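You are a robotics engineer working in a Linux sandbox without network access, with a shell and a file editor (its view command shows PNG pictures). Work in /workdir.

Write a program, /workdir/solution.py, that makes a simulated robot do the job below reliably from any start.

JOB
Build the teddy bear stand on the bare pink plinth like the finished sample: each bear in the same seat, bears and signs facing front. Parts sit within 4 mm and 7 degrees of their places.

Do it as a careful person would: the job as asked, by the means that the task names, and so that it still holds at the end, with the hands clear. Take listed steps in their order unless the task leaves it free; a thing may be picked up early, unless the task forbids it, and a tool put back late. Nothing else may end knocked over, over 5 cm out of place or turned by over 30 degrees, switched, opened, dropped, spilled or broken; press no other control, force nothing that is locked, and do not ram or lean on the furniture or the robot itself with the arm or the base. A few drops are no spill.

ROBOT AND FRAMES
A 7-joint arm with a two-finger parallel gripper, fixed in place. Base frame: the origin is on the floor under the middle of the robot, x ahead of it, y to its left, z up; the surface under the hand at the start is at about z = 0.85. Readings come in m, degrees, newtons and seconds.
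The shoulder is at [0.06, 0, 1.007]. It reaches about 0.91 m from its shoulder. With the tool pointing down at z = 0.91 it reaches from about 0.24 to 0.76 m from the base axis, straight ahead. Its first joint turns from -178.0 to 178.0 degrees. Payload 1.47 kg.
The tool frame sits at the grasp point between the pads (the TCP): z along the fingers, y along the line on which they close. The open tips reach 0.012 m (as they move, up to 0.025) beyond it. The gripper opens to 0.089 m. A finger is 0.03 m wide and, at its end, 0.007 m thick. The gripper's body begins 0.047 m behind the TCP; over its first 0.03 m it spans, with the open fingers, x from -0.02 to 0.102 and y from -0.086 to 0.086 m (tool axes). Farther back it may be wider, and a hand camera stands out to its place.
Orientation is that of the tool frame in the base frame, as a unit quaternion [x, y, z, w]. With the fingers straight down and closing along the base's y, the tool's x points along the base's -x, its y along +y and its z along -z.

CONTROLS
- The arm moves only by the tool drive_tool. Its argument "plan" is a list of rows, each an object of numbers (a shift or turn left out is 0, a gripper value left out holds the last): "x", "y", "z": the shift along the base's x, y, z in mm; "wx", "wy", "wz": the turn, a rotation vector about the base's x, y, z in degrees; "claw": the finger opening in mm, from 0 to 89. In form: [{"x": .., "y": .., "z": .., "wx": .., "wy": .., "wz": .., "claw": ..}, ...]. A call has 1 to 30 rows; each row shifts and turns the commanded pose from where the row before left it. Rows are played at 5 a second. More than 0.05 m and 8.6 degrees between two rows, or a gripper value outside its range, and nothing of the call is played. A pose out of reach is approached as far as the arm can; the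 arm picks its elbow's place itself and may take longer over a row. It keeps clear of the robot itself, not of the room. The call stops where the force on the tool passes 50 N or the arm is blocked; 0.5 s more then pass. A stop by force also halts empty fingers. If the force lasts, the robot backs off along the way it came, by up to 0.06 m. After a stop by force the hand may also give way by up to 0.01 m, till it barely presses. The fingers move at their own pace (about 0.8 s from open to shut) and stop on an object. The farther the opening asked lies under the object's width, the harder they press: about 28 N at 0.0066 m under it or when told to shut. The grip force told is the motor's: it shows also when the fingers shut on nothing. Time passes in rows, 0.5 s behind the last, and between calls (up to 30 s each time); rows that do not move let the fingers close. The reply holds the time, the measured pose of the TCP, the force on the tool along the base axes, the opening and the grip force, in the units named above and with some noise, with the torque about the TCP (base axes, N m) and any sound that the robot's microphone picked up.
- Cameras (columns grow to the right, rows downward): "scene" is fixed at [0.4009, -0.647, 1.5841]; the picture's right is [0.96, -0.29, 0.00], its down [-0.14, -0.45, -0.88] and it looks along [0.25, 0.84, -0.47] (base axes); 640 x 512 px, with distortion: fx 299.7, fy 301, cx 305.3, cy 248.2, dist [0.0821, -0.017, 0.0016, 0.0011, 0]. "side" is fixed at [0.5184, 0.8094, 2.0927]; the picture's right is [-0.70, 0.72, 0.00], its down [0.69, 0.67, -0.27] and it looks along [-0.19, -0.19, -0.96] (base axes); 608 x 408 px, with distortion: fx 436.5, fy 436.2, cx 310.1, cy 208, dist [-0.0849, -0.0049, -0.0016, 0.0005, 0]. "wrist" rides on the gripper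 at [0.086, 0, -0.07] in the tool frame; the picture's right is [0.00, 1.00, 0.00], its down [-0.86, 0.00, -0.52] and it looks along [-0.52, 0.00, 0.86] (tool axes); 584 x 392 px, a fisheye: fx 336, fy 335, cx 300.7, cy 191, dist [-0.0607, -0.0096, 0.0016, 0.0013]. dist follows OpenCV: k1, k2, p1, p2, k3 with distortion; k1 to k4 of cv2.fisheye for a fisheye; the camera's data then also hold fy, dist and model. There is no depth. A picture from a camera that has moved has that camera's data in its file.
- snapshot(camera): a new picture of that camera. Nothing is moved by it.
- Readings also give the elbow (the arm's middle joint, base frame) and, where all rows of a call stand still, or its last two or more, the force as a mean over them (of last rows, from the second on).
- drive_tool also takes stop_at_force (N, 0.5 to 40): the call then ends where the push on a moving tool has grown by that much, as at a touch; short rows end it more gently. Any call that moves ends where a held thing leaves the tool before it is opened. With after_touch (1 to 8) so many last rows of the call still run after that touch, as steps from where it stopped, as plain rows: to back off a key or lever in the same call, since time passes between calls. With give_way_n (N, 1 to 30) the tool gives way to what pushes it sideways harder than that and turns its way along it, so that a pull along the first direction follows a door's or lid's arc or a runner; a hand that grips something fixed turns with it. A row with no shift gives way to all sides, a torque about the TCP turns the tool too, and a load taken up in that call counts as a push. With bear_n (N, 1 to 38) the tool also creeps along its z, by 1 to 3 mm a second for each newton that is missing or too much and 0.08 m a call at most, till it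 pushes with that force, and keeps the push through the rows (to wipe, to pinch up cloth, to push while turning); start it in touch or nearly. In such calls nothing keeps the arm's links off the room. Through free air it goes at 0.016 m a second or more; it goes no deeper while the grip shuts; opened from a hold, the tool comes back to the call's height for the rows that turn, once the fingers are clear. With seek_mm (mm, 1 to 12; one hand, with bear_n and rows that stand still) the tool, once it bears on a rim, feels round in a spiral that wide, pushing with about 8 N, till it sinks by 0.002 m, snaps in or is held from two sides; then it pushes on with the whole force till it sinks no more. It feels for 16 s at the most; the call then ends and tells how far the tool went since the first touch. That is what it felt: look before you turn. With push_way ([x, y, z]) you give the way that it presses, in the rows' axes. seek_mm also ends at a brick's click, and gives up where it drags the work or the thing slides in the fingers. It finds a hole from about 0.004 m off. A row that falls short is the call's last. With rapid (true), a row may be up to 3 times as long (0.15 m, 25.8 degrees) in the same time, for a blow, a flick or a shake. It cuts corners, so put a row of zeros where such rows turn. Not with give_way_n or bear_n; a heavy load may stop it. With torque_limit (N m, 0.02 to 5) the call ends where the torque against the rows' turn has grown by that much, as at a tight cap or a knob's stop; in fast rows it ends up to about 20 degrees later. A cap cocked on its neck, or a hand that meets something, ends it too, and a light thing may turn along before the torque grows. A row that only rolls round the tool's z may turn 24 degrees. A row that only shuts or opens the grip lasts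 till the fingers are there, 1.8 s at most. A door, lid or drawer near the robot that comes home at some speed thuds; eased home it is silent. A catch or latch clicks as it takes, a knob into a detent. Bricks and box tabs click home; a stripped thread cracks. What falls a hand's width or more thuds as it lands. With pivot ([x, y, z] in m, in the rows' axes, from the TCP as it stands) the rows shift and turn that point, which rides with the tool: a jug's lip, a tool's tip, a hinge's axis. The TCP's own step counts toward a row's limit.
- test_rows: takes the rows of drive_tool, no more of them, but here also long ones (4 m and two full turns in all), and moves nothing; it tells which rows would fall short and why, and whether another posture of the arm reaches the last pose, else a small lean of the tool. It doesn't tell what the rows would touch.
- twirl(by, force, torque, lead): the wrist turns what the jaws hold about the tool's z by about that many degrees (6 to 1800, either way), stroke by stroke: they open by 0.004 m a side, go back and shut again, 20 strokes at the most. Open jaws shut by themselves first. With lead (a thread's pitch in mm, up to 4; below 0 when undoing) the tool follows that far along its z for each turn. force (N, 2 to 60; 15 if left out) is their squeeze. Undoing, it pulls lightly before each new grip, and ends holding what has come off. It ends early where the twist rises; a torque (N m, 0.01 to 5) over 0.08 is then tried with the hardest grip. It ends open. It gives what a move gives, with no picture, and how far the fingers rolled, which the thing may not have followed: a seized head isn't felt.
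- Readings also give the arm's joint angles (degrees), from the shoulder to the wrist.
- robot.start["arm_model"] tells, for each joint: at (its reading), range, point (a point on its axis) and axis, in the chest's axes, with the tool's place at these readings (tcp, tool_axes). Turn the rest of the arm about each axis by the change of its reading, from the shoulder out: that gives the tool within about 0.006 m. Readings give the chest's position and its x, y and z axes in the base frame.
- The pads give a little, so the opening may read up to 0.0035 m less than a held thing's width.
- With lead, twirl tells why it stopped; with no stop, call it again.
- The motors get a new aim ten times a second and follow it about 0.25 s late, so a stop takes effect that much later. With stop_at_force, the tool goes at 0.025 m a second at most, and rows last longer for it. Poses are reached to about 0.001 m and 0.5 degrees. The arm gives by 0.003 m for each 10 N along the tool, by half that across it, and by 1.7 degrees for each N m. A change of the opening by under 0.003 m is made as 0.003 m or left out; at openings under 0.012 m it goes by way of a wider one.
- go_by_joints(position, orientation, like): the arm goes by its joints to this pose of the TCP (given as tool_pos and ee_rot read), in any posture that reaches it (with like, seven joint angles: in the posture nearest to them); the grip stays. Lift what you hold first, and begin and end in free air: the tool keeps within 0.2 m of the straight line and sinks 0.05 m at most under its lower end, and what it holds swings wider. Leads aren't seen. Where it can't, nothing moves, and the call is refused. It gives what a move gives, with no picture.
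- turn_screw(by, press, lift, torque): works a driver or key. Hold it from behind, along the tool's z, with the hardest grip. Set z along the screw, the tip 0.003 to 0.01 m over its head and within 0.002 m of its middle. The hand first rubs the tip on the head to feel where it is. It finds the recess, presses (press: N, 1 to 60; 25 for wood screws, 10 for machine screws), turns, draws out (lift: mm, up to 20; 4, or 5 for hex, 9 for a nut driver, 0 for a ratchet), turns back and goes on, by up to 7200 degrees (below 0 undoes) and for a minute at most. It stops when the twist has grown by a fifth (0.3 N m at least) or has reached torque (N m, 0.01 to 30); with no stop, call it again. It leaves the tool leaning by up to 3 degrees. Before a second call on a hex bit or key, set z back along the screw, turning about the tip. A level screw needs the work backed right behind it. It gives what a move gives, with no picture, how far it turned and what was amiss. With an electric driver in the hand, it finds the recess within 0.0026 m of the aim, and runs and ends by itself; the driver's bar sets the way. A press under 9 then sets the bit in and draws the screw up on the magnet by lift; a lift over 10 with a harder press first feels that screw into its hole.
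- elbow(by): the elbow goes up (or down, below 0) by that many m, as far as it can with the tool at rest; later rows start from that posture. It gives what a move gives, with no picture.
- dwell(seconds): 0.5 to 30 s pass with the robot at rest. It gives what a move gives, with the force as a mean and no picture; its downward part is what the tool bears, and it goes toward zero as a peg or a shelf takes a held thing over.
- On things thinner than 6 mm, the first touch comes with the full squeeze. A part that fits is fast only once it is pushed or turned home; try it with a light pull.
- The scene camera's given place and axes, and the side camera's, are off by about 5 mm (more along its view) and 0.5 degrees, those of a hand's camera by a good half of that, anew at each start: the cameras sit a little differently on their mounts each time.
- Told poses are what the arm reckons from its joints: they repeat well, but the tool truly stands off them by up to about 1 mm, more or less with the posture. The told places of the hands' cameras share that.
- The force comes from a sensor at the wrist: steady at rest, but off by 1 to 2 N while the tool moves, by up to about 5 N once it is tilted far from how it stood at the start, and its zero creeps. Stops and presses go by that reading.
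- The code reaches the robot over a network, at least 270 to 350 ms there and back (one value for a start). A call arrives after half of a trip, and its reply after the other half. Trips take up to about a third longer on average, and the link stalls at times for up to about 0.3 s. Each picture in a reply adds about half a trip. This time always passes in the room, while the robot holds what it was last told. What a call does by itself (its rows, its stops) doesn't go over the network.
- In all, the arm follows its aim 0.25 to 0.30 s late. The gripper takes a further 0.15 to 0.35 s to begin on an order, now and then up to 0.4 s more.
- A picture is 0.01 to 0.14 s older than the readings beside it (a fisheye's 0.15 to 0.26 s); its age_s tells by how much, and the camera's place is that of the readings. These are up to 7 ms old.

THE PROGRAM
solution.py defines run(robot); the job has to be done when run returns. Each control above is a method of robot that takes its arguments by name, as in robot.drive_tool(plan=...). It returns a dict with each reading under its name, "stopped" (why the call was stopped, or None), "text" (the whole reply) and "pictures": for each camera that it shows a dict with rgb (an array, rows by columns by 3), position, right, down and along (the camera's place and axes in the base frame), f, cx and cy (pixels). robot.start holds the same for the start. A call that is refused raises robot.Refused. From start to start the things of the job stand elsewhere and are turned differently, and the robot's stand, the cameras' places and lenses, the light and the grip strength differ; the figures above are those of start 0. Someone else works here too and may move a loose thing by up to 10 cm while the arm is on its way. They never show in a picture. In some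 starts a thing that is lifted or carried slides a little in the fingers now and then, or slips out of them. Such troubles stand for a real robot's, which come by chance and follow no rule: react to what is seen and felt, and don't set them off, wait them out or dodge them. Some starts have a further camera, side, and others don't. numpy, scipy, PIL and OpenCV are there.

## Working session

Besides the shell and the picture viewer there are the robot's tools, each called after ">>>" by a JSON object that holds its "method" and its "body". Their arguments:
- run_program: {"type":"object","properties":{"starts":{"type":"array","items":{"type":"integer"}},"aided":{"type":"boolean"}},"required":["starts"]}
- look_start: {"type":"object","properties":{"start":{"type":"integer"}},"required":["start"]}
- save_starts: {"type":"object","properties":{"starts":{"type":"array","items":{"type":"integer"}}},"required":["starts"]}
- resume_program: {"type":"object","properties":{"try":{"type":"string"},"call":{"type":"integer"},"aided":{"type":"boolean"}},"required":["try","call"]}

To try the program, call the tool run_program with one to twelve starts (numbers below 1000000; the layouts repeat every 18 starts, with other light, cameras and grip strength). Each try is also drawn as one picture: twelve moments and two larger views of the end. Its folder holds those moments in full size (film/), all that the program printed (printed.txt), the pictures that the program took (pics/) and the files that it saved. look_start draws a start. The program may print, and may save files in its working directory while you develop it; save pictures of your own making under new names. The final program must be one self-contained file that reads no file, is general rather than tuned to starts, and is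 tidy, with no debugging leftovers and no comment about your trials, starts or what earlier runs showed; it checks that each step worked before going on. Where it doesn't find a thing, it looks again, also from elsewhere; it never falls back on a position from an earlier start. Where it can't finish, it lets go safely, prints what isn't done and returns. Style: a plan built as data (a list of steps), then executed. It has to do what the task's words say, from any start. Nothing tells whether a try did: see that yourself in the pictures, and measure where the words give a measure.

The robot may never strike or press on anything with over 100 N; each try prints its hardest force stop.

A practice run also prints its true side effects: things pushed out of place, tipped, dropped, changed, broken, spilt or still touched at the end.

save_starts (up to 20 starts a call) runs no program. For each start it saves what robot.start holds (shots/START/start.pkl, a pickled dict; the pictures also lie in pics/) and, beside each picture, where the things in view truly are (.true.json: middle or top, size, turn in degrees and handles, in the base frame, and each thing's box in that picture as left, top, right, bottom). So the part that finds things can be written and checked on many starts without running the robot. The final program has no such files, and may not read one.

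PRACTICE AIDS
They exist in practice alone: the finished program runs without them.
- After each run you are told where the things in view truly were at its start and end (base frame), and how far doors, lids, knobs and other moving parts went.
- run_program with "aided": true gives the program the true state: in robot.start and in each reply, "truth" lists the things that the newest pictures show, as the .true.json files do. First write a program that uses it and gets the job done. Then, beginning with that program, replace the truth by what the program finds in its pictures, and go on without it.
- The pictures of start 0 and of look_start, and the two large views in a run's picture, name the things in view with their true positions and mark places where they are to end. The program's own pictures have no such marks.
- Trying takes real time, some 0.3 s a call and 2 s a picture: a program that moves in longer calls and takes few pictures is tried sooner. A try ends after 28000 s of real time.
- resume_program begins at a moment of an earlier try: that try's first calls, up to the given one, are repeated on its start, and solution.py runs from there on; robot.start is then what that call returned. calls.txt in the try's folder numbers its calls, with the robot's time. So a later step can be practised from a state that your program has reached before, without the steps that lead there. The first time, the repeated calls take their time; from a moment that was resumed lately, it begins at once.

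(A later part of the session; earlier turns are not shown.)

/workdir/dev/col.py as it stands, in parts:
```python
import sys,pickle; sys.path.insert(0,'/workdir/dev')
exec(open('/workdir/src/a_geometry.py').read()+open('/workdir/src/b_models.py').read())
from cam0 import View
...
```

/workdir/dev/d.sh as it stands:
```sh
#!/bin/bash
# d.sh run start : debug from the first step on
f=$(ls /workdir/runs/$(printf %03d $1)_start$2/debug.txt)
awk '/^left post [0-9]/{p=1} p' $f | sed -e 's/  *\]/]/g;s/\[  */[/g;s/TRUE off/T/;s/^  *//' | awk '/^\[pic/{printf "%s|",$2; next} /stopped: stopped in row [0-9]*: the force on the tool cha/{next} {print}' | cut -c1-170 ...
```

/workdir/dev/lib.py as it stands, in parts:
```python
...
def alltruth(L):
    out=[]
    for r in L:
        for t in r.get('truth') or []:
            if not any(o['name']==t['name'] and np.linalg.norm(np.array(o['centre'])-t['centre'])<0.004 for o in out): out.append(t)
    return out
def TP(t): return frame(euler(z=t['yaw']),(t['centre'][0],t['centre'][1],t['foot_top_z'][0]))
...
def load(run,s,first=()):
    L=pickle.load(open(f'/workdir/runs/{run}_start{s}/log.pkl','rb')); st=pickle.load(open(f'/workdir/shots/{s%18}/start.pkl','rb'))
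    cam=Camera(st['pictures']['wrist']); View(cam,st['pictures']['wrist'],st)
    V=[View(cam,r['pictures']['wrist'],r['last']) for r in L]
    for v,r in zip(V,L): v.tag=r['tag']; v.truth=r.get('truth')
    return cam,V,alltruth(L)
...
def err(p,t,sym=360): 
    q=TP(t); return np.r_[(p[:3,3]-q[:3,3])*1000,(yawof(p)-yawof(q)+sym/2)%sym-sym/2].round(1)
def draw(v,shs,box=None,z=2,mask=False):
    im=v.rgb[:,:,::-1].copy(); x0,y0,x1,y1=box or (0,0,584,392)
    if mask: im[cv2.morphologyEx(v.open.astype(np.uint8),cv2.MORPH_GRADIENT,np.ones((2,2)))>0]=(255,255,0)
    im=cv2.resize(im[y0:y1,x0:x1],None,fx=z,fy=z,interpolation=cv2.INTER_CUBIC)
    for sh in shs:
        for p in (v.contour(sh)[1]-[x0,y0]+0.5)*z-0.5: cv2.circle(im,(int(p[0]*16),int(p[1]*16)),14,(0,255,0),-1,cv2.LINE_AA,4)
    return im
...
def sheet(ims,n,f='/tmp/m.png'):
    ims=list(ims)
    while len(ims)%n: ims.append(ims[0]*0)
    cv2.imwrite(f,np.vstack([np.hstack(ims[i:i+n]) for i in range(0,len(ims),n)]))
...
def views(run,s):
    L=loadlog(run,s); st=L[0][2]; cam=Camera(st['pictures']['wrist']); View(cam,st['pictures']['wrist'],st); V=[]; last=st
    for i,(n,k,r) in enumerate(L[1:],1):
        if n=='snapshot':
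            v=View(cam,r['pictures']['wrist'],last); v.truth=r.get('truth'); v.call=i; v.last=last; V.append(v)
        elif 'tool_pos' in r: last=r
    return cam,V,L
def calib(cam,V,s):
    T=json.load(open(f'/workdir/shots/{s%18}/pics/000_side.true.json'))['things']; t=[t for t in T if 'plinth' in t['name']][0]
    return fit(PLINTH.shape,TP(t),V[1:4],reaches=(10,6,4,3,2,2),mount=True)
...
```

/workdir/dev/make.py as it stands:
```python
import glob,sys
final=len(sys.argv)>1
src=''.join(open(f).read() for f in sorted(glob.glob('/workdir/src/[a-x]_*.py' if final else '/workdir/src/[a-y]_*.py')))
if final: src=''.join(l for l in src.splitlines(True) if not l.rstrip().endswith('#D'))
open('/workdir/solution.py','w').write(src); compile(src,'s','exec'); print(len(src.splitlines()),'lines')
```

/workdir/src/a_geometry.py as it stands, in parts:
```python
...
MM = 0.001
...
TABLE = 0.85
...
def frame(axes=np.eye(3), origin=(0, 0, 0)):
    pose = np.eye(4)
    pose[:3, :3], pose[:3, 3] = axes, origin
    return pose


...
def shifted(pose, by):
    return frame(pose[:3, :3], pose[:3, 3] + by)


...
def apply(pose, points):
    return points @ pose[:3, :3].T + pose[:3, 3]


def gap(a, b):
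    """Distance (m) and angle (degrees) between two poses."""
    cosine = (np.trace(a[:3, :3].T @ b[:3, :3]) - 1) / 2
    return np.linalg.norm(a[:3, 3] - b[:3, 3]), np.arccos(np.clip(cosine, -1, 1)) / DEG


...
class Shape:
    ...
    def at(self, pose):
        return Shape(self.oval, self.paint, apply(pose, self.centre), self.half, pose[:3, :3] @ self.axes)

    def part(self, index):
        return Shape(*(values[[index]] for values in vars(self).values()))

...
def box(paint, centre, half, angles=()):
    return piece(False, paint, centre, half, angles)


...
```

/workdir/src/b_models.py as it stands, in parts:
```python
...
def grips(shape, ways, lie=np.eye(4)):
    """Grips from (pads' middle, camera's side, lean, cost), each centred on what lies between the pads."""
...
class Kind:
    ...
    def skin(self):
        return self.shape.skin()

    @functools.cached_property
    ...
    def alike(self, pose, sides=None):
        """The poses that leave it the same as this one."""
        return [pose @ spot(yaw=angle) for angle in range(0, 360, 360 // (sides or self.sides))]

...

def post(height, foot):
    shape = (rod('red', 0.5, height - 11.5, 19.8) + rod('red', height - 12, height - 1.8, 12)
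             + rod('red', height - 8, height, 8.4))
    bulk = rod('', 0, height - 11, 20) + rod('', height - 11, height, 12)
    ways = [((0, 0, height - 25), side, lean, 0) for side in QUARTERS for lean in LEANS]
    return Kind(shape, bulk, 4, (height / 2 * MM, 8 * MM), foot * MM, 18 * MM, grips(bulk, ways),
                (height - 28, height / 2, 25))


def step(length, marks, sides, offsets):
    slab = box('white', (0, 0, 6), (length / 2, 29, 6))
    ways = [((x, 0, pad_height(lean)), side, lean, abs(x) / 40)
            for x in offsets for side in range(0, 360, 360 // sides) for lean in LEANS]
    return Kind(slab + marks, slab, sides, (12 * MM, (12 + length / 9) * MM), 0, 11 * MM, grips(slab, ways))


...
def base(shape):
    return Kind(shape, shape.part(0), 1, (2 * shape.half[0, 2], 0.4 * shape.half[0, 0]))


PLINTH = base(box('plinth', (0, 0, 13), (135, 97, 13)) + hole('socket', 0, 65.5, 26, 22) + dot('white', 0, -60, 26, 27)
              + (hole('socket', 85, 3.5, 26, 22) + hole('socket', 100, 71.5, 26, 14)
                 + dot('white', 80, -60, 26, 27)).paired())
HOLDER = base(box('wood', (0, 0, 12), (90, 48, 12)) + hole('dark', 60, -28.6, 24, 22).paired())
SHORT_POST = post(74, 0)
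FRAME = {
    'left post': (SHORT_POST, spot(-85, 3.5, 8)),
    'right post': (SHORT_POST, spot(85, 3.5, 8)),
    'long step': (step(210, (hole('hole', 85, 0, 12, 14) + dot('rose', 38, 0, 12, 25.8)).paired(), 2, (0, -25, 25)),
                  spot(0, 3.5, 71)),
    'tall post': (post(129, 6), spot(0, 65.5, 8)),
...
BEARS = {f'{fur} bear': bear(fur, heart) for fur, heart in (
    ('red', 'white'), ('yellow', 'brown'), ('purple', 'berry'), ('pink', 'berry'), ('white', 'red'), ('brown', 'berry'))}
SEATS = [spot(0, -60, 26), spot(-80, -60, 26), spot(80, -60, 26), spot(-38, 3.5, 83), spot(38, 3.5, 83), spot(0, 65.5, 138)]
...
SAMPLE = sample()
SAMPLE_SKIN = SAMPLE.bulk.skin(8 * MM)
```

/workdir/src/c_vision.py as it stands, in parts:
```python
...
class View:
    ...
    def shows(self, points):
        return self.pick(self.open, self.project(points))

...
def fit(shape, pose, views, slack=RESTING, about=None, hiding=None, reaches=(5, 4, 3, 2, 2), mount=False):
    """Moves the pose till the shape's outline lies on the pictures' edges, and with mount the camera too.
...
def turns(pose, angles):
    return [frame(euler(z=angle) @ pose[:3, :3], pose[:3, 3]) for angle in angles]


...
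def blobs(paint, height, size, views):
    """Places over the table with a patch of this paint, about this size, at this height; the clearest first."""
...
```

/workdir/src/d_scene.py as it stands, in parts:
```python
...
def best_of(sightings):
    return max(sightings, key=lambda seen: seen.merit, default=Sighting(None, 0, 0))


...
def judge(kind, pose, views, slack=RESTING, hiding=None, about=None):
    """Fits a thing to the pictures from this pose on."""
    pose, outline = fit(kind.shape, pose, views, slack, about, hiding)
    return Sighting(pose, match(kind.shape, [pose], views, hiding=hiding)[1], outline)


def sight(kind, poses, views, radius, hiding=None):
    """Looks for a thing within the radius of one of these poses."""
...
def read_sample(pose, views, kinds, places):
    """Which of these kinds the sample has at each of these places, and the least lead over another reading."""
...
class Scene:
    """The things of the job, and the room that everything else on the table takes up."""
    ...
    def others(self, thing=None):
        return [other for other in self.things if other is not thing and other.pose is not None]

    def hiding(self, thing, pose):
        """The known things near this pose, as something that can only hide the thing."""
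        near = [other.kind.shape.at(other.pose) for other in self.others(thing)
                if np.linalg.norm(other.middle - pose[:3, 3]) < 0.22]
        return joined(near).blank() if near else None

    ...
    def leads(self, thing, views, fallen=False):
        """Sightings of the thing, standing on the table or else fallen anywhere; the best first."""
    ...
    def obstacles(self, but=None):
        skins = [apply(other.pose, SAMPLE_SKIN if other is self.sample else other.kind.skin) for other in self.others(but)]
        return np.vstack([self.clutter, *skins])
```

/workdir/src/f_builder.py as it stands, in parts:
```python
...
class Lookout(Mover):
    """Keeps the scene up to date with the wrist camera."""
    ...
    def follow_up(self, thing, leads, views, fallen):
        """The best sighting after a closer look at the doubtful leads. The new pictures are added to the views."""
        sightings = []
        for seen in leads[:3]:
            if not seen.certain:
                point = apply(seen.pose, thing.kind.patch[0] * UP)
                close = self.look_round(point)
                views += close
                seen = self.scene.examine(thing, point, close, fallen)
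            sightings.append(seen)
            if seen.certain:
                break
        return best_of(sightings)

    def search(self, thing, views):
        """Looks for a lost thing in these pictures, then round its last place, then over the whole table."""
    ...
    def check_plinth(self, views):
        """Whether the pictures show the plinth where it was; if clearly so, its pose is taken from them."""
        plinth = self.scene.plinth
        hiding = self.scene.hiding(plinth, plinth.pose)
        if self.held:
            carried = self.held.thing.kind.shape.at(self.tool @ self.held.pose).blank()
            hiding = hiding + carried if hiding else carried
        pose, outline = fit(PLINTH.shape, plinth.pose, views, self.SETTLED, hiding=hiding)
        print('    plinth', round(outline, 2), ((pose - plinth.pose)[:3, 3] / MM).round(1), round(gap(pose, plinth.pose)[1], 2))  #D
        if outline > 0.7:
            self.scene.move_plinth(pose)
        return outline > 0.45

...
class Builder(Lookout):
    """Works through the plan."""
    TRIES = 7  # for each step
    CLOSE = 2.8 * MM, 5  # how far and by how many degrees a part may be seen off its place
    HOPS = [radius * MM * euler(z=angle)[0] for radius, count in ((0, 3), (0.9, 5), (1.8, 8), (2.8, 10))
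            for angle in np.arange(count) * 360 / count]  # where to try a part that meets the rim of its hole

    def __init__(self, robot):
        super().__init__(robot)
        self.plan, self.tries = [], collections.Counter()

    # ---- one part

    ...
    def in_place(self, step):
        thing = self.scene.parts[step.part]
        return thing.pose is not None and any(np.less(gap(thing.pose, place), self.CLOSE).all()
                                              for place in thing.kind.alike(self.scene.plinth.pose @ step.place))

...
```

```bash
cd /workdir && cat > /tmp/a.py <<'E'
exec(open('dev/lib.py').read())
cam,V,L=views(23,1); P,o=calib(cam,V,1)
ims=[draw(V[i],[PLINTH.shape.at(P)],z=1) for i in (88,89,93,94)]
for i in (93,94):
    p,o=fit(PLINTH.shape,P,[V[i]],Lookout.SETTLED); print(o,(p-P)[:3,3]*1000)
sheet([cv2.resize(i,None,fx=1.4,fy=1.4) for i in ims],2)
E
python /tmp/a.py; bash dev/d.sh 23 1 | grep -v 'route\|held\|plinth 0\.[6-9]\|seated 10' | awk '/^square step [0-9]/{n++} n>0' | head -90 | cut -c1-130; sed -n 1,200p runs/023_start1/debug.txt | grep -v pic | awk '/^left post [0-9]/{exit} {print}' | grep -v ' 0 0 0$'
```

```text
0.49797913 [-0.124 -0.014  0.379]
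0.49408558 [-0.224  0.076  0.372]
square step 459.1
grip 0.98 [0.012 0.012] lean [8, 8] w 0.058 roll [61, -14]
90|check square step 0.74 1.0 moved 0.4 mm 0.4 deg T [-0.2 -0.7  0.3] yaw -0.2 tilt 0
91|check square step 0.8 0.93 moved 0.3 mm 0.1 deg T [-0.  -0.5  0.3] yaw -0.1 tilt 0
92|check square step 0.66 0.94 moved 0.3 mm 0.0 deg T [-0.2 -0.7  0.3] yaw -0.1 tilt 0
grip 0.0581 0.058 27.9 [-0.3, 0.0, 0.0]
seated -0.3 [-0.5, 0.0, 1.0]
128|check square step 0.58 0.77 moved 5.1 mm 0.3 deg T [0.1 0.8 1.1] yaw -0.3 tilt 0
square step 605.1
grip 0.02 [0.012 0.012] lean [8, 8] w 0.058 roll [-14, -14]
129|check square step 0.5 0.69 moved 2.2 mm 0.1 deg T [-1.4 -0.9  1.1] yaw -0.2 tilt 0
130|check square step 0.54 0.7 moved 0.8 mm 0.1 deg T [-2.1 -1.3  1.] yaw -0.3 tilt 0
131|check square step 0.58 0.74 moved 2.2 mm 0.0 deg T [-0.3  0.   1.1] yaw -0.2 tilt 0
grip 0.0581 0.058 27.4 [-0.6, -0.5, 2.4]
seated -0.4 [-0.9, -0.2, 0.9]
169|check square step 0.57 0.73 moved 4.7 mm 0.1 deg T [-0.1 -0.2  1.1] yaw -0.0 tilt 0
square step 748.5
grip 0.02 [0.012 0.012] lean [8, 8] w 0.058 roll [-14, -14]
170|check square step 0.64 0.68 moved 1.9 mm 0.2 deg T [-1.7 -1.2  1.1] yaw 0.1 tilt 0
171|check square step 0.55 0.66 moved 0.9 mm 0.1 deg T [-2.2 -2.   0.8] yaw -0.0 tilt 0
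172|check square step 0.57 0.79 moved 2.2 mm 0.0 deg T [-0.7 -0.3  0.8] yaw 0.0 tilt 0
grip 0.0581 0.058 28.0 [-0.7, -0.2, 0.1]
seated 9.9 [-0.6, 0.0, -0.2]
seated 9.9 [-0.7, 0.0, 0.0]
seated -0.3 [-0.4, -0.3, 0.9]
208|check square step 0.57 0.75 moved 4.9 mm 0.2 deg T [-0.   0.7  1.1] yaw -0.1 tilt 0
square step 886.7
grip 0.02 [0.012 0.012] lean [8, 8] w 0.058 roll [-14, -14]
209|check square step 0.51 0.71 moved 2.3 mm 0.0 deg T [-1.5 -1.   1.] yaw -0.1 tilt 0
210|check square step 0.57 0.74 moved 2.4 mm 0.1 deg T [-0.2  0.9  0.9] yaw -0.0 tilt 0
211|check square step 0.6 0.78 moved 0.8 mm 0.0 deg T [-0.2  0.1  0.9] yaw -0.1 tilt 0
grip 0.0581 0.058 27.5 [-0.5, -0.3, 0.3]
square step: the square step did not go home
seated 1.0 [-0.7, -0.4, 1.0]
250|check square step 0.83 0.85 moved 0.1 mm 0.1 deg T [-1.   0.1  0.1] yaw 0.1 tilt 0
251|252|253|check square step 0.78 0.77 moved 0.7 mm 0.0 deg T [-0.3  0.3  0.1] yaw 0.0 tilt 0
check brown bear 0.55 0.7 moved 0.5 mm 0.9 deg T [1.2 -0.1 -0.3] yaw -1.2 tilt 0
square step 1060.2
grip 0.64 [0.012 0.012] lean [8, 8] w 0.058 roll [2, -14]
254|check square step 0.75 0.74 moved 0.3 mm 0.2 deg T [-0.6  0.3 -0.] yaw 0.3 tilt 0
255|check square step 0.83 0.81 moved 0.1 mm 0.1 deg T [-0.7  0.4  0.] yaw 0.2 tilt 0
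256|check square step 0.69 0.8 moved 0.9 mm 0.1 deg T [-1.3 -0.1  0.3] yaw 0.3 tilt 0
grip 0.0581 0.058 27.4 [-0.5, 0.1, 0.4]
seated -0.3 [-0.4, 0.1, 1.0]
293|check square step 0.57 0.74 moved 4.9 mm 0.1 deg T [-0.2 -0.1  1.1] yaw 0.1 tilt 0
square step 1207.0
grip 0.02 [0.012 0.012] lean [8, 8] w 0.058 roll [-14, -14]
294|check square step 0.49 0.68 moved 2.3 mm 0.0 deg T [-1.8 -1.9  1.1] yaw 0.2 tilt 0
295|check square step 0.55 0.76 moved 2.1 mm 0.1 deg T [-0.3 -0.4  0.8] yaw 0.1 tilt 0
296|check square step 0.59 0.75 moved 0.4 mm 0.0 deg T [-0.7 -0.5  0.8] yaw 0.1 tilt 0
grip 0.0581 0.058 27.4 [-0.6, 0.0, -0.1]
seated 9.8 [-0.3, -0.5, -0.1]
seated -0.6 [-0.6, -0.1, 0.7]
335|check square step 0.56 0.75 moved 5.0 mm 0.1 deg T [-0.1 -0.1  1.] yaw 0.1 tilt 0
square step 1354.2
grip 0.02 [0.012 0.012] lean [8, 8] w 0.058 roll [-14, -14]
336|check square step 0.63 0.69 moved 2.2 mm 0.1 deg T [-1.8 -1.6  1.] yaw -0.0 tilt 0
337|check square step 0.58 0.75 moved 2.3 mm 0.0 deg T [0.1 -0.2  0.9] yaw -0.0 tilt 0
338|check square step 0.56 0.8 moved 0.7 mm 0.0 deg T [-0.4 -0.6  0.8] yaw -0.0 tilt 0
grip 0.0581 0.058 27.6 [-0.4, -0.3, 0.1]
seated -0.3 [-0.5, -0.2, 0.9]
374|check square step 0.58 0.75 moved 4.9 mm 0.2 deg T [-0.3 -0.1  1.1] yaw -0.2 tilt 0
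sale sign 1492.3
grip 1.88 [0.012 0.012] lean [-24, -24] w 0.004 roll [-130, -93]
375|check sale sign 0.41 0.69 moved 0.9 mm 0.1 deg T [-0.3  0.9 -0.1] yaw 0.1 tilt 0
376|check sale sign 0.46 0.78 moved 1.2 mm 0.1 deg T [-1.3  1.5 -0.2] yaw -0.0 tilt 0
377|check sale sign 0.3 0.67 moved 0.3 mm 0.2 deg T [-1.1  1.3 -0.1] yaw -0.2 tilt 0
grip 0.004 0.004 26.0 [-1.1, -0.6, 0.6]
seated -0.5 [-0.7, -0.6, 1.3]
381|check sale sign 0.47 0.94 moved 1.4 mm 0.1 deg T [-0.9  0.4  0.4] yaw -0.2 tilt 0
heart sign 1530.4
grip 0.73 [0.012 0.012] lean [8, 8] w 0.004 roll [58, 67]
382|check heart sign 0.39 0.67 moved 1.9 mm 2.7 deg T [1.7 0.9 0.6] yaw -0.4 tilt 0
383|check heart sign 0.46 0.6 moved 1.7 mm 2.7 deg T [0.1 0.1 0.6] yaw 2.3 tilt 0
384|check heart sign 0.53 0.65 moved 0.7 mm 3.1 deg T [0.4 -0.5  0.6] yaw -0.8 tilt 0
grip 0.004 0.004 25.4 [-1.0, -0.4, 0.2]
seated -1.4 [-0.8, 0.1, 1.2]
388|check heart sign 0.32 0.55 moved 2.1 mm 2.9 deg T [1.5 -1.4  1.6] yaw 2.9 tilt 0
final look 1563.6
check tall post 0.52 0.69 moved 1.0 mm 4.0 deg T [0.5 1.1 1.3] yaw 4.4 tilt 0
check sale sign 0.44 0.81 moved 1.9 mm 0.2 deg T [0.4 -0.4  0.4] yaw 0.1 tilt 0
check heart sign 0.39 0.59 moved 1.3 mm 1.0 deg T [-0.2  0.4  1.4] yaw 1.9 tilt 0
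check red bear 0.38 0.49 moved 0.7 mm 0.4 deg T [1.4 1.3 0.1] yaw -0.5 tilt 0
check yellow bear 0.42 0.48 moved 0.6 mm 0.7 deg T [0.9 1.  0.] yaw -0.0 tilt 0
check pink bear 0.45 0.49 moved 1.1 mm 1.0 deg T [-0.   0.9  0.2] yaw 0.5 tilt 0
check white bear 0.26 0.52 moved 0.9 mm 0.9 deg T [0.9 0.8 0.] yaw -1.4 tilt 0
Not in place: square step, brown bear.
    plinth [0.297 0.446 0.876] 0.76 0.4 0
    plinth [-0.054  0.783  0.876] 0.16 0.16 0
plinth [0.30261298 0.41496348 0.85061332] 0.9045151 [0.04055572 1.88336185 1.59257928]
sample ['yel', 'red', 'pur', 'pin', 'whi', 'bro', 'sal', 'hea'] [0.78 0.49 0.48 0.63]
    holder [0.146 0.65  0.874] 0.53 0.66 0
    left post [0.37  0.562 0.887] 0.63 0.91 0
    right post [0.342 0.65  0.887] 0.55 0.82 0
    long step [0.079 0.556 0.862] 0.66 0.87 0
    tall post [0.562 0.202 0.92 ] 0.16 0.21 0
    tall post [0.106 0.654 0.92 ] 0.43 0.65 0
    square step [0.862 0.152 0.862] 0.4 0.24 0
    square step [0.668 0.253 0.862] 0.6 0.68 0
    sale sign [0.118 0.734 0.996] 0.45 0.71 0
    heart sign [0.198 0.654 0.996] 0.45 0.67 0
    red bear [0.57  0.198 0.89 ] 0.44 0.64 0
    yellow bear [0.498 0.122 0.89 ] 0.51 0.55 0
    purple bear [0.482 0.318 0.89 ] 0.56 0.66 0
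    pink bear [0.562 0.358 0.89 ] 0.54 0.51 0
    pink bear [0.474 0.486 0.89 ] 0.2 0.3 0
    pink bear [0.526 0.53  0.89 ] 0.29 0.3 0
    pink bear [0.582 0.486 0.89 ] 0.24 0.32 0
    pink bear [0.542 0.43  0.89 ] 0.2 0.26 0
    pink bear [0.65  0.594 0.89 ] 0.11 0.26 0
    white bear [0.846 0.15  0.89 ] 0.41 0.28 0
    white bear [0.418 0.242 0.89 ] 0.39 0.52 0
    white bear [0.106 0.546 0.89 ] 0.24 0.18 0
    white bear [-0.046  0.622  0.89 ] 0.23 0.13 0
    white bear [0.61  0.394 0.89 ] 0.15 0.22 0
    white bear [0.718 0.362 0.89 ] 0.18 0.31 0
    white bear [0.646 0.31  0.89 ] 0.19 0.26 0
    white bear [0.682 0.426 0.89 ] 0.13 0.22 0
    brown bear [0.626 0.114 0.89 ] 0.6 0.69 0
    pink bear [0.562 0.358 0.89 ] 0.54 0.51 0
    pink bear [0.474 0.486 0.89 ] 0.2 0.3 0
    pink bear [0.526 0.53  0.89 ] 0.29 0.3 0
    pink bear [0.582 0.486 0.89 ] 0.24 0.32 0
    pink bear [0.542 0.43  0.89 ] 0.2 0.26 0
    pink bear [0.65  0.594 0.89 ] 0.11 0.26 0
    pink bear [0.56  0.365 0.89 ] 0.58 0.61 0
    white bear [0.846 0.15  0.89 ] 0.41 0.28 0
    white bear [0.418 0.238 0.89 ] 0.44 0.55 0
    white bear [0.11  0.546 0.89 ] 0.25 0.18 0
    white bear [-0.046  0.622  0.89 ] 0.23 0.13 0
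    white bear [0.61  0.394 0.89 ] 0.18 0.23 0
    white bear [0.718 0.358 0.89 ] 0.15 0.32 0
    white bear [0.674 0.422 0.89 ] 0.16 0.29 0
    white bear [0.424 0.246 0.89 ] 0.53 0.51 0
    white bear [0.846 0.167 0.89 ] 0.32 0.24 0
    white bear [0.71  0.342 0.89 ] 0.19 0.33 0
```

View /tmp/m.png

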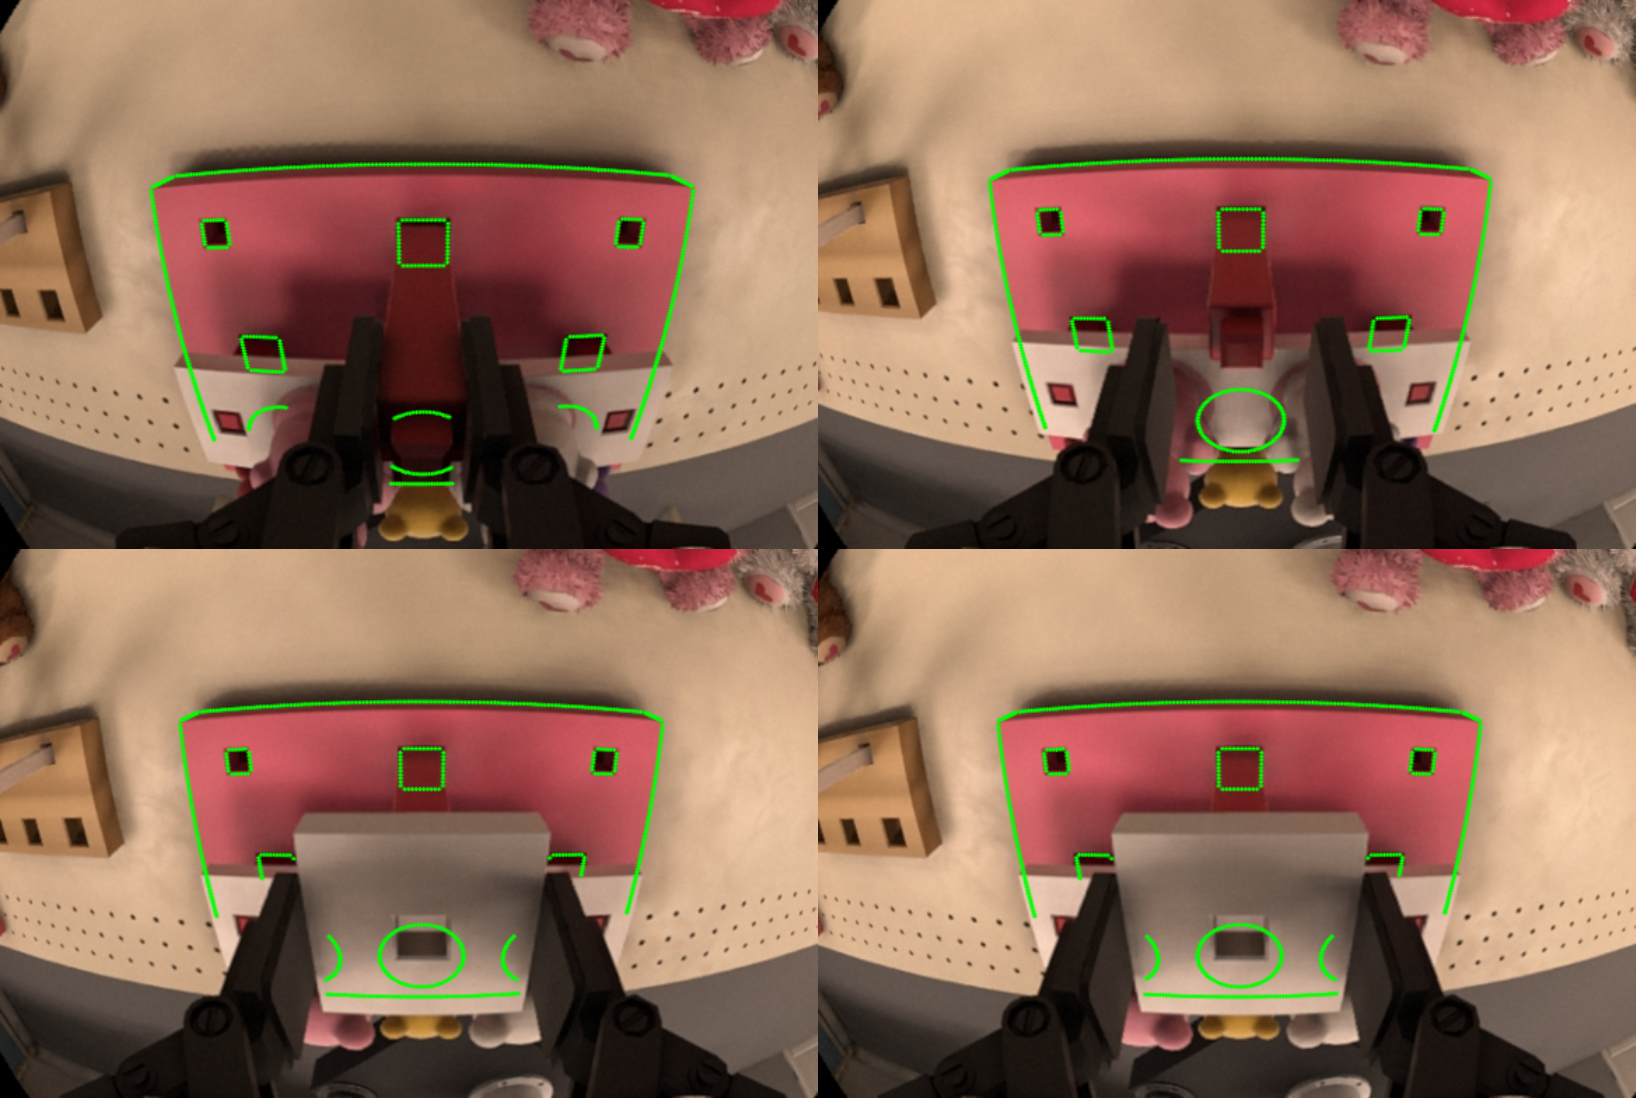

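```bash
cd /workdir && python - <<'E'
def sub(f,a,b,n=1):
    s=open(f).read(); assert s.count(a)>=1,(f,a); open(f,'w').write(s.replace(a,b) if n==0 else s.replace(a,b,n))
B,F='src/b_models.py','src/f_builder.py'
sub(B,'''def post(height, foot):''','''def slab(paint, length, width, height):
    """A flat block, known by its top alone."""
    return (box(paint, (0, 0, height - 0.05), (length / 2, width / 2, 0.05))
            + box('', (0, 0, height / 2 - 0.05), (length / 2, width / 2, height / 2 - 0.05)))


def post(height, foot):''')
sub(B,'''    slab = box('white', (0, 0, 6), (length / 2, 29, 6))
''','''    shape = slab('white', length, 58, 12) + marks
''')
sub(B,'''    return Kind(slab + marks, slab, sides, (12 * MM, (12 + length / 9) * MM), 0, 11 * MM, grips(slab, ways))''','''    return Kind(shape, shape.part(1), sides, (12 * MM, (12 + length / 9) * MM), 0, 11 * MM, grips(shape.part(1), ways))''')
sub(B,"Kind(shape, shape.part(0), 1, (2 * shape.half[0, 2], 0.4 * shape.half[0, 0]))","Kind(shape, shape.part(1), 1, (shape.centre[0, 2], 0.4 * shape.half[0, 0]))")
sub(B,"box('plinth', (0, 0, 13), (135, 97, 13))","slab('plinth', 270, 194, 26)")
sub(B,"box('wood', (0, 0, 12), (90, 48, 12))","slab('wood', 180, 96, 24)")
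sub(B,"        return self.shape.skin()\n","        return self.shape.skin() if self.holds else self.bulk.skin()\n")
sub(B,"SAMPLE_SKIN = SAMPLE.bulk.skin(8 * MM)\n","")
sub('src/d_scene.py',"""        skins = [apply(other.pose, SAMPLE_SKIN if other is self.sample else other.kind.skin) for other in self.others(but)]
        return np.vstack([self.clutter, *skins])""","""        return np.vstack([self.clutter] + [apply(other.pose, other.kind.skin) for other in self.others(but)])""")
sub(B,"        return self.shape.skin() if self.holds else self.bulk.skin()\n","        return self.shape.skin() if self.holds else self.bulk.skin(max(4 * MM, self.bulk.half[:, 2].max() / 6))\n")
sub(F,"self.SETTLED, hiding=hiding)","self.SETTLED, hiding=hiding, reaches=(4, 3, 2, 2))")
sub(F,"""        for seen in leads[:3]:
            if not seen.certain:""","""        for seen in leads[:3]:
            if seen.merit + 0.2 < best_of(sightings).merit:
                break
            if not seen.certain:""")
sub(F,"""    CLOSE = 2.8 * MM, 5  # how far and by how many degrees a part may be seen off its place
""","""    CLOSE, HOME = (2.8 * MM, 5), (4 * MM, 7)  # how far a part may be seen off its place: loose, and felt to go home
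""")
sub(F,"""        return thing.pose is not None and any(np.less(gap(thing.pose, place), self.CLOSE).all()
                                              for place in thing.kind.alike(self.scene.plinth.pose @ step.place))""","""        limits, places = self.HOME if thing.kind.sunk else self.CLOSE, thing.kind.alike(self.scene.plinth.pose @ step.place)
        return thing.pose is not None and any(np.less(gap(thing.pose, place), limits).all() for place in places)""")
E
cat > /tmp/a.py <<'E'
exec(open('dev/lib.py').read())
for run,s in ((23,1),(22,3),(22,2)):
    cam,V,L=views(run,s); P,o=calib(cam,V,s); print('calib',o,cam.mount[:3,3]/MM,P[:3,3])
    T0=alltruth([{'truth':v.truth} for v in V[:14]])
    if run==23:
        sc=Scene(); sc.plinth.pose=P
        for n,(k,pl) in FRAME.items(): sc.parts[n].pose=P@pl
        for n,pl in zip(['yellow','red','purple','pink','white'],SEATS): sc.parts[n+' bear'].pose=P@pl
        for i in (86,88,93,94,128,378,379,385,386):
            p,o=fit(PLINTH.shape,P,[V[i]],Lookout.SETTLED,hiding=sc.hiding(sc.plinth,P),reaches=(4,3,2,2)); print(i,round(o,2),(p-P)[:3,3]*1000)
    for nm in ('square step','long step','post holder'):
        k=FRAME[nm][0] if nm in FRAME else HOLDER; out=[]
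        for i,v in enumerate(V[:300]):
            for t in v.truth or []:
                if t['name']==nm and t.get('tilt',1)==0 and v.last['opening']>.066 and np.linalg.norm(v.eye-t['centre'])<.42 and v.shows(np.array(t['centre'])) and (t['centre'][2]<.87 or nm=='square step'):
                    se=judge(k,shifted(TP(t),[.001,-.001,0]),[v]); out.append((se.colour,se.outline,np.linalg.norm(err(se.pose,t,90)[:2])))
        out=np.array(out); print(nm,len(out),np.percentile(out,[10,50,90,100],axis=0).T.round(2).tolist())
    pts=[p for p in blobs('plinth',TABLE+SAMPLE.patch[0],SAMPLE.patch[1],V[:13])[:3] if np.linalg.norm(p-P[:3,3])>.18]
    for vs in (V[13:14],V[13:15]):
        se=sight(SAMPLE,turns(frame(origin=(*pts[0][:2],TABLE)),range(0,360,20)),vs,.15); print('sample',se.colour,se.outline,read_sample(se.pose,vs,BEARS,SEATS)[1])
E
python /tmp/a.py
```

```text
calib 0.9079543 [0.052 1.74  2.16 ] [0.303 0.415 0.85 ]
86 0.76 [-0.363 -0.033  0.651]
88 0.75 [ 0.025 -0.291  0.538]
93 0.82 [-0.094  0.009  0.452]
94 0.8 [-0.274  0.044  0.428]
128 0.79 [-0.264  0.178  0.183]
378 0.75 [0.431 0.181 0.002]
379 0.76 [ 0.318  0.25  -0.027]
385 0.76 [ 0.002 -0.168 -0.07 ]
386 0.77 [ 0.018 -0.079 -0.069]
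square step 29 [[0.57, 0.66, 0.83, 0.88], [0.87, 0.92, 1.0, 1.0], [0.41, 0.6, 0.93, 1.14]]
long step 3 [[0.53, 0.63, 0.66, 0.66], [0.97, 0.99, 0.99, 0.99], [0.22, 0.3, 0.4, 0.42]]
post holder 8 [[0.16, 0.21, 0.28, 0.4], [0.76, 0.76, 0.8, 0.84], [0.58, 0.77, 1.12, 1.14]]
sample 0.5384874176756292 0.57091457 0.8155747033621239
sample 0.5024410630074758 0.6258606 0.7771662292702199
calib 0.8858961 [3.972 1.046 2.595] [0.385 0.401 0.85 ]
square step 8 [[0.61, 0.73, 0.74, 0.74], [0.92, 0.94, 0.98, 1.0], [0.6, 0.9, 1.12, 1.12]]
long step 2 [[0.49, 0.57, 0.64, 0.66], [0.98, 0.99, 1.0, 1.0], [1.41, 1.42, 1.43, 1.43]]
post holder 8 [[0.41, 0.61, 0.64, 0.65], [0.67, 0.69, 0.71, 0.73], [0.95, 1.25, 1.41, 1.41]]
sample 0.5486625965914954 0.7345284 0.7286426409460633
sample 0.576352419618924 0.7106886 0.7431163296509302
calib 0.8889976 [0.58  1.689 2.556] [0.482 0.167 0.85 ]
square step 2 [[0.78, 0.79, 0.8, 0.81], [0.99, 1.0, 1.0, 1.0], [0.9, 0.94, 0.98, 0.99]]
long step 3 [[0.52, 0.66, 0.67, 0.67], [0.99, 1.0, 1.0, 1.0], [1.21, 1.22, 1.33, 1.36]]Traceback (most recent call last):
  File "/tmp/a.py", line 17, in <module>
    out=np.array(out); print(nm,len(out),np.percentile(out,[10,50,90,100],axis=0).T.round(2).tolist())
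                                         ~~~~~~~~~~~~~^^^^^^^^^^^^^^^^^^^^^^^^^^^
    return _quantile_unchecked(
        a, q, axis, out, overwrite_input, method, keepdims, weights)
    return _ureduce(a,
                    func=_quantile_ureduce_func,
    ...<5 lines>...
                    overwrite_input=overwrite_input,
                    method=method)
    r = func(a, **kwargs)
    result = _quantile(arr,
                       quantiles=q,
    ...<2 lines>...
                       out=out,
                       weights=wgt)
    slices_having_nans = np.isnan(arr[-1, ...])
                                  ~~~^^^^^^^^^
IndexError: index -1 is out of bounds for axis 0 with size 0
```

```bash
cd /workdir && cat > dev/score.py <<'E'
import pickle,glob,sys,re,numpy as np
PL={'short post':[(-85,3.5,45),(85,3.5,45)],'long step':[(0,3.5,77)],'tall post':[(0,65.5,72.5)],'square step':[(0,65.5,132)],'sale sign':[(100,71.5,95)],'heart sign':[(-100,71.5,88.5)],
 'pocket bear':[(0,-60,63),(-80,-60,63),(80,-60,63),(-38,3.5,120),(38,3.5,120),(0,65.5,175)]}
SY={'short post':90,'tall post':90,'square step':90,'long step':180}
for d in sorted(glob.glob(f'/workdir/runs/{int(sys.argv[1]):03d}_start*'),key=lambda d:int(d.split('start')[1])):
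    L=pickle.load(open(d+'/log.pkl','rb')); S=[r['truth'] for n,k,r in L if n=='snapshot' and r.get('truth')][-3:]
    txt=open(d+'/debug.txt').read(); out=[]
    if S:
        T=[t for s in S[::-1] for t in s]; P=[t for t in T if 'plinth' in t['name']]
        if P:
            P=P[0]; a=np.radians(P['yaw']); R=np.array([[np.cos(a),-np.sin(a),0],[np.sin(a),np.cos(a),0],[0,0,1]]); worst=[0,0]
            for n,ps in PL.items():
                for p in ps:
                    g=R@p+np.r_[P['centre'][:2],.85]*1000; ts=[t for t in T if t['name']==n]
                    if not ts: out.append(n+' unseen'); continue
                    t=min(ts,key=lambda t:np.linalg.norm(np.array(t['centre'])*1000-g)); e=np.linalg.norm(np.array(t['centre'])*1000-g); sy=SY.get(n,360)
                    y=max(abs((t['yaw']-P['yaw']+sy/2)%sy-sy/2),t['tilt']); worst=np.maximum(worst,[e,y])
                    if e>2.5 or y>3: out.append(f'{n}{p[:2]} {e:.1f}mm {y:.0f}deg')
            out.insert(0,f'worst {worst[0]:.1f}mm {worst[1]:.0f}deg')
    ev=[l.strip()[:110] for l in txt.split('\n') if re.search(r'^[a-z ]+: |SLID|heard|found|refused|again|Error|Not in|stopped: (?!stopped in row \d+: the force on the tool cha)',l)]
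    hops=len(re.findall('seated',txt)); pl=[float(x) for x in re.findall(r'    plinth (0\.\d+|0|1\.0) \[',txt)]
    print(d.split('/')[-1],'|',' '.join(out),'| seated',hops,'plinth min',min(pl,default=None),'clock',L[-2][2].get('clock') or L[-1][2].get('clock'))
    for e in ev[:int(sys.argv[2]) if len(sys.argv)>2 else 12]: print('     ',e)
E
python dev/make.py; python dev/score.py 23
```

```text
1701 lines
023_start1 | worst 91.4mm 1deg pocket bear(0, 65.5) 91.4mm 0deg | seated 191 plinth min 0.68 clock 1578.8
      square step: the square step did not go home
      Not in place: square step, brown bear.
```

>>> {"method": "run_program", "body": {"starts": [2,11,0], "aided": true}}

```text
start 2: the program ran to its end; ended at 742 s after 423 calls; force stops 0; side effects: none; picture: runs/024_start2/film.png
truly, at the start (base frame, m): bear stand plinth middle [0.482, 0.166, 0.863], turned -92.0 degrees; short post middle [0.654, 0.171, 0.887], turned 0.0 degrees; short post middle [0.474, 0.559, 0.887], turned -108.0 degrees; tall post middle [0.475, 0.425, 0.92], turned -93.0 degrees; long step middle [0.398, 0.441, 0.856], turned -92.0 degrees; square step middle [0.428, -0.365, 0.856], turned -55.0 degrees; heart sign middle [0.532, 0.374, 0.936], turned -93.0 degrees; sale sign middle [0.537, 0.47, 0.943], turned -93.0 degrees; pocket bear middle [0.373, -0.271, 0.887], turned -85.0 degrees; pocket bear middle [0.566, -0.161, 0.887], turned -83.0 degrees; pocket bear middle [0.398, -0.028, 0.887], turned -63.0 degrees; pocket bear middle [0.527, -0.247, 0.887], turned -78.0 degrees; pocket bear middle [0.484, -0.15, 0.887], turned -88.0 degrees; pocket bear middle [0.552, -0.067, 0.887], turned 80.0 degrees; little teddy bear middle [0.681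, 0.019, 0.907]
truly, at the end (base frame, m): bear stand plinth middle [0.482, 0.166, 0.863], turned -92.0 degrees; short post middle [0.489, 0.251, 0.895], turned -2.0 degrees; short post middle [0.484, 0.082, 0.895], turned -2.0 degrees; tall post middle [0.475, 0.425, 0.92], turned -93.0 degrees; long step middle [0.486, 0.167, 0.927], turned -91.0 degrees; square step middle [0.428, -0.365, 0.856], turned -55.0 degrees; heart sign middle [0.557, 0.265, 0.938], turned -92.0 degrees; sale sign middle [0.551, 0.065, 0.945], turned -92.0 degrees; pocket bear middle [0.373, -0.271, 0.887], turned -85.0 degrees; pocket bear middle [0.486, 0.205, 0.97], turned -92.0 degrees; pocket bear middle [0.484, 0.128, 0.97], turned -92.0 degrees; pocket bear middle [0.424, 0.248, 0.913], turned -92.0 degrees; pocket bear middle [0.421, 0.168, 0.913], turned -91.0 degrees; pocket bear middle [0.418, 0.088, 0.913], turned -91.0 degrees; post holder middle [0.503, 0.424, 0.862], turned -93.0 degrees; little teddy bear middle [0.681, 0.019, 0.907]
Not in place: tall post, square step, brown bear.
cpu 82 pics 134 None

start 11: the program ran to its end; ended at 675 s after 381 calls; force stops 0; side effects: none; picture: runs/024_start11/film.png
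truly, at the start (base frame, m): bear stand plinth middle [0.401, 0.382, 0.863], turned -53.0 degrees; short post middle [0.426, 0.678, 0.887], turned 36.0 degrees; short post middle [0.54, 0.543, 0.887], turned 132.0 degrees; tall post middle [0.233, 0.583, 0.92], turned -52.0 degrees; long step middle [0.131, 0.575, 0.856], turned -46.0 degrees; square step middle [0.777, 0.039, 0.856], turned 146.0 degrees; heart sign middle [0.309, 0.583, 0.936], turned -52.0 degrees; sale sign middle [0.25, 0.658, 0.943], turned -52.0 degrees; pocket bear middle [0.666, 0.026, 0.887], turned -46.0 degrees; pocket bear middle [0.678, 0.236, 0.887], turned -19.0 degrees; pocket bear middle [0.504, 0.193, 0.887], turned 40.0 degrees; pocket bear middle [0.745, 0.149, 0.887], turned -49.0 degrees; pocket bear middle [0.593, 0.143, 0.887], turned -50.0 degrees; pocket bear middle [0.588, 0.266, 0.887], turned -39.0 degrees
truly, at the end (base frame, m): bear stand plinth middle [0.401, 0.382, 0.863], turned -53.0 degrees; short post middle [0.456, 0.317, 0.895], turned 37.0 degrees; short post middle [0.352, 0.452, 0.895], turned 127.0 degrees; tall post middle [0.454, 0.422, 0.922], turned -53.0 degrees; long step middle [0.404, 0.384, 0.927], turned -53.0 degrees; square step middle [0.454, 0.422, 0.982], turned -143.0 degrees; heart sign middle [0.397, 0.505, 0.938], turned -53.0 degrees; sale sign middle [0.519, 0.345, 0.945], turned -53.0 degrees; pocket bear middle [0.453, 0.421, 1.025], turned -52.0 degrees; pocket bear middle [0.38, 0.414, 0.97], turned -50.0 degrees; pocket bear middle [0.428, 0.353, 0.97], turned -50.0 degrees; pocket bear middle [0.305, 0.409, 0.913], turned -53.0 degrees; pocket bear middle [0.354, 0.345, 0.913], turned -52.0 degrees; pocket bear middle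 [0.401, 0.281, 0.913], turned -52.0 degrees; little teddy bear middle [0.645, 0.46, 0.907]; post holder middle [0.254, 0.6, 0.862], turned -52.0 degrees
The stand is built.
cpu 75 pics 127 None

start 0: the program ran to its end; ended at 642 s after 391 calls; force stops 0; side effects: none; picture: runs/024_start0/film.png
truly, at the start (base frame, m): bear stand plinth middle [0.286, 0.435, 0.863], turned -49.0 degrees; short post middle [0.338, 0.719, 0.887], turned 58.0 degrees; short post middle [0.355, 0.565, 0.887], turned 158.0 degrees; tall post middle [0.092, 0.643, 0.92], turned -45.0 degrees; long step middle [0.028, 0.578, 0.856], turned -49.0 degrees; square step middle [0.674, 0.068, 0.856], turned 59.0 degrees; heart sign middle [0.169, 0.651, 0.936], turned -45.0 degrees; sale sign middle [0.101, 0.719, 0.943], turned -45.0 degrees; pocket bear middle [0.538, 0.075, 0.887], turned -31.0 degrees; pocket bear middle [0.572, 0.277, 0.887], turned -25.0 degrees; pocket bear middle [0.367, 0.237, 0.887], turned -29.0 degrees; pocket bear middle [0.627, 0.182, 0.887], turned -53.0 degrees; pocket bear middle [0.454, 0.196, 0.887], turned -79.0 degrees; pocket bear middle [0.507, 0.349, 0.887], turned -26.0 degrees; little teddy bear middle [0.539, 0.495, 0.907]; little teddy bear middle [0.671, 0.378, 0.907]
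truly, at the end (base frame, m): bear stand plinth middle [0.286, 0.435, 0.863], turned -49.0 degrees; short post middle [0.233, 0.502, 0.895], turned 41.0 degrees; short post middle [0.344, 0.374, 0.895], turned 131.0 degrees; tall post middle [0.092, 0.642, 0.92], turned -46.0 degrees; long step middle [0.289, 0.438, 0.927], turned -49.0 degrees; square step middle [0.674, 0.068, 0.856], turned 59.0 degrees; heart sign middle [0.274, 0.558, 0.938], turned -49.0 degrees; sale sign middle [0.406, 0.407, 0.945], turned -49.0 degrees; pocket bear middle [0.538, 0.075, 0.887], turned -31.0 degrees; pocket bear middle [0.263, 0.466, 0.97], turned -48.0 degrees; pocket bear middle [0.313, 0.408, 0.97], turned -48.0 degrees; pocket bear middle [0.188, 0.456, 0.913], turned -49.0 degrees; pocket bear middle [0.24, 0.396, 0.913], turned -49.0 degrees; pocket bear middle [0.292, 0.335, 0.913], turned -49.0 degrees; little teddy bear middle [0.539, 0.495, 0.907]; post holder middle [0.112, 0.662, 0.862], turned -46.0 degrees
Not in place: tall post, square step, brown bear.
cpu 64 pics 125 None
```

```bash
cd /workdir; python dev/score.py 24
```

```text
024_start0 | worst 546.4mm 18deg tall post(0, 65.5) 293.5mm 3deg square step(0, 65.5) 546.4mm 18deg pocket bear(0, 65.5) 91.7mm 1deg | seated 10 plinth min 0.69 clock 641.6
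      tall post: the tall post is not where it was
      tall post: the tall post is not where it was
      tall post: the tall post is not where it was
      tall post: the tall post is not where it was
      tall post: the tall post is not where it was
      tall post: the tall post is not where it was
      tall post: the tall post is not where it was
      Not in place: tall post, square step, brown bear.
024_start2 | worst 556.5mm 37deg tall post(0, 65.5) 271.2mm 1deg square step(0, 65.5) 556.5mm 37deg pocket bear(0, 65.5) 91.3mm 0deg | seated 10 plinth min 0.7 clock 741.4
      held 0.34 0.71 | 0.37 0.94 SLID [ 3.7  0.5 -3.3] [ 1.1 -1.6  0.2] TRUE off [ 0.7 -0.3  4.4] yaw -0.1 tilt 0
      yellow bear: the yellow bear is not as it was
      found yellow bear 0.59 0.63 TRUE off [ 1.4  0.8 -0.7] yaw 0.6 tilt 0
      tall post: the tall post is not where it was
      tall post: the tall post is not where it was
      tall post: the tall post is not where it was
      tall post: the tall post is not where it was
      tall post: the tall post is not where it was
      tall post: the tall post is not where it was
      tall post: the tall post is not where it was
      heart sign: the heart sign is not where it was
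      Not in place: tall post, square step, brown bear.
024_start11 | worst 1.5mm 3deg | seated 14 plinth min 0.68 clock 674.6
      held 0.48 0.73 | 0.51 0.88 SLID [ 1.   0.4 -1.9] [-0.3  0.1 -1. ] TRUE off [1.8 0.5 2.1] yaw -0.6 tilt 1
```

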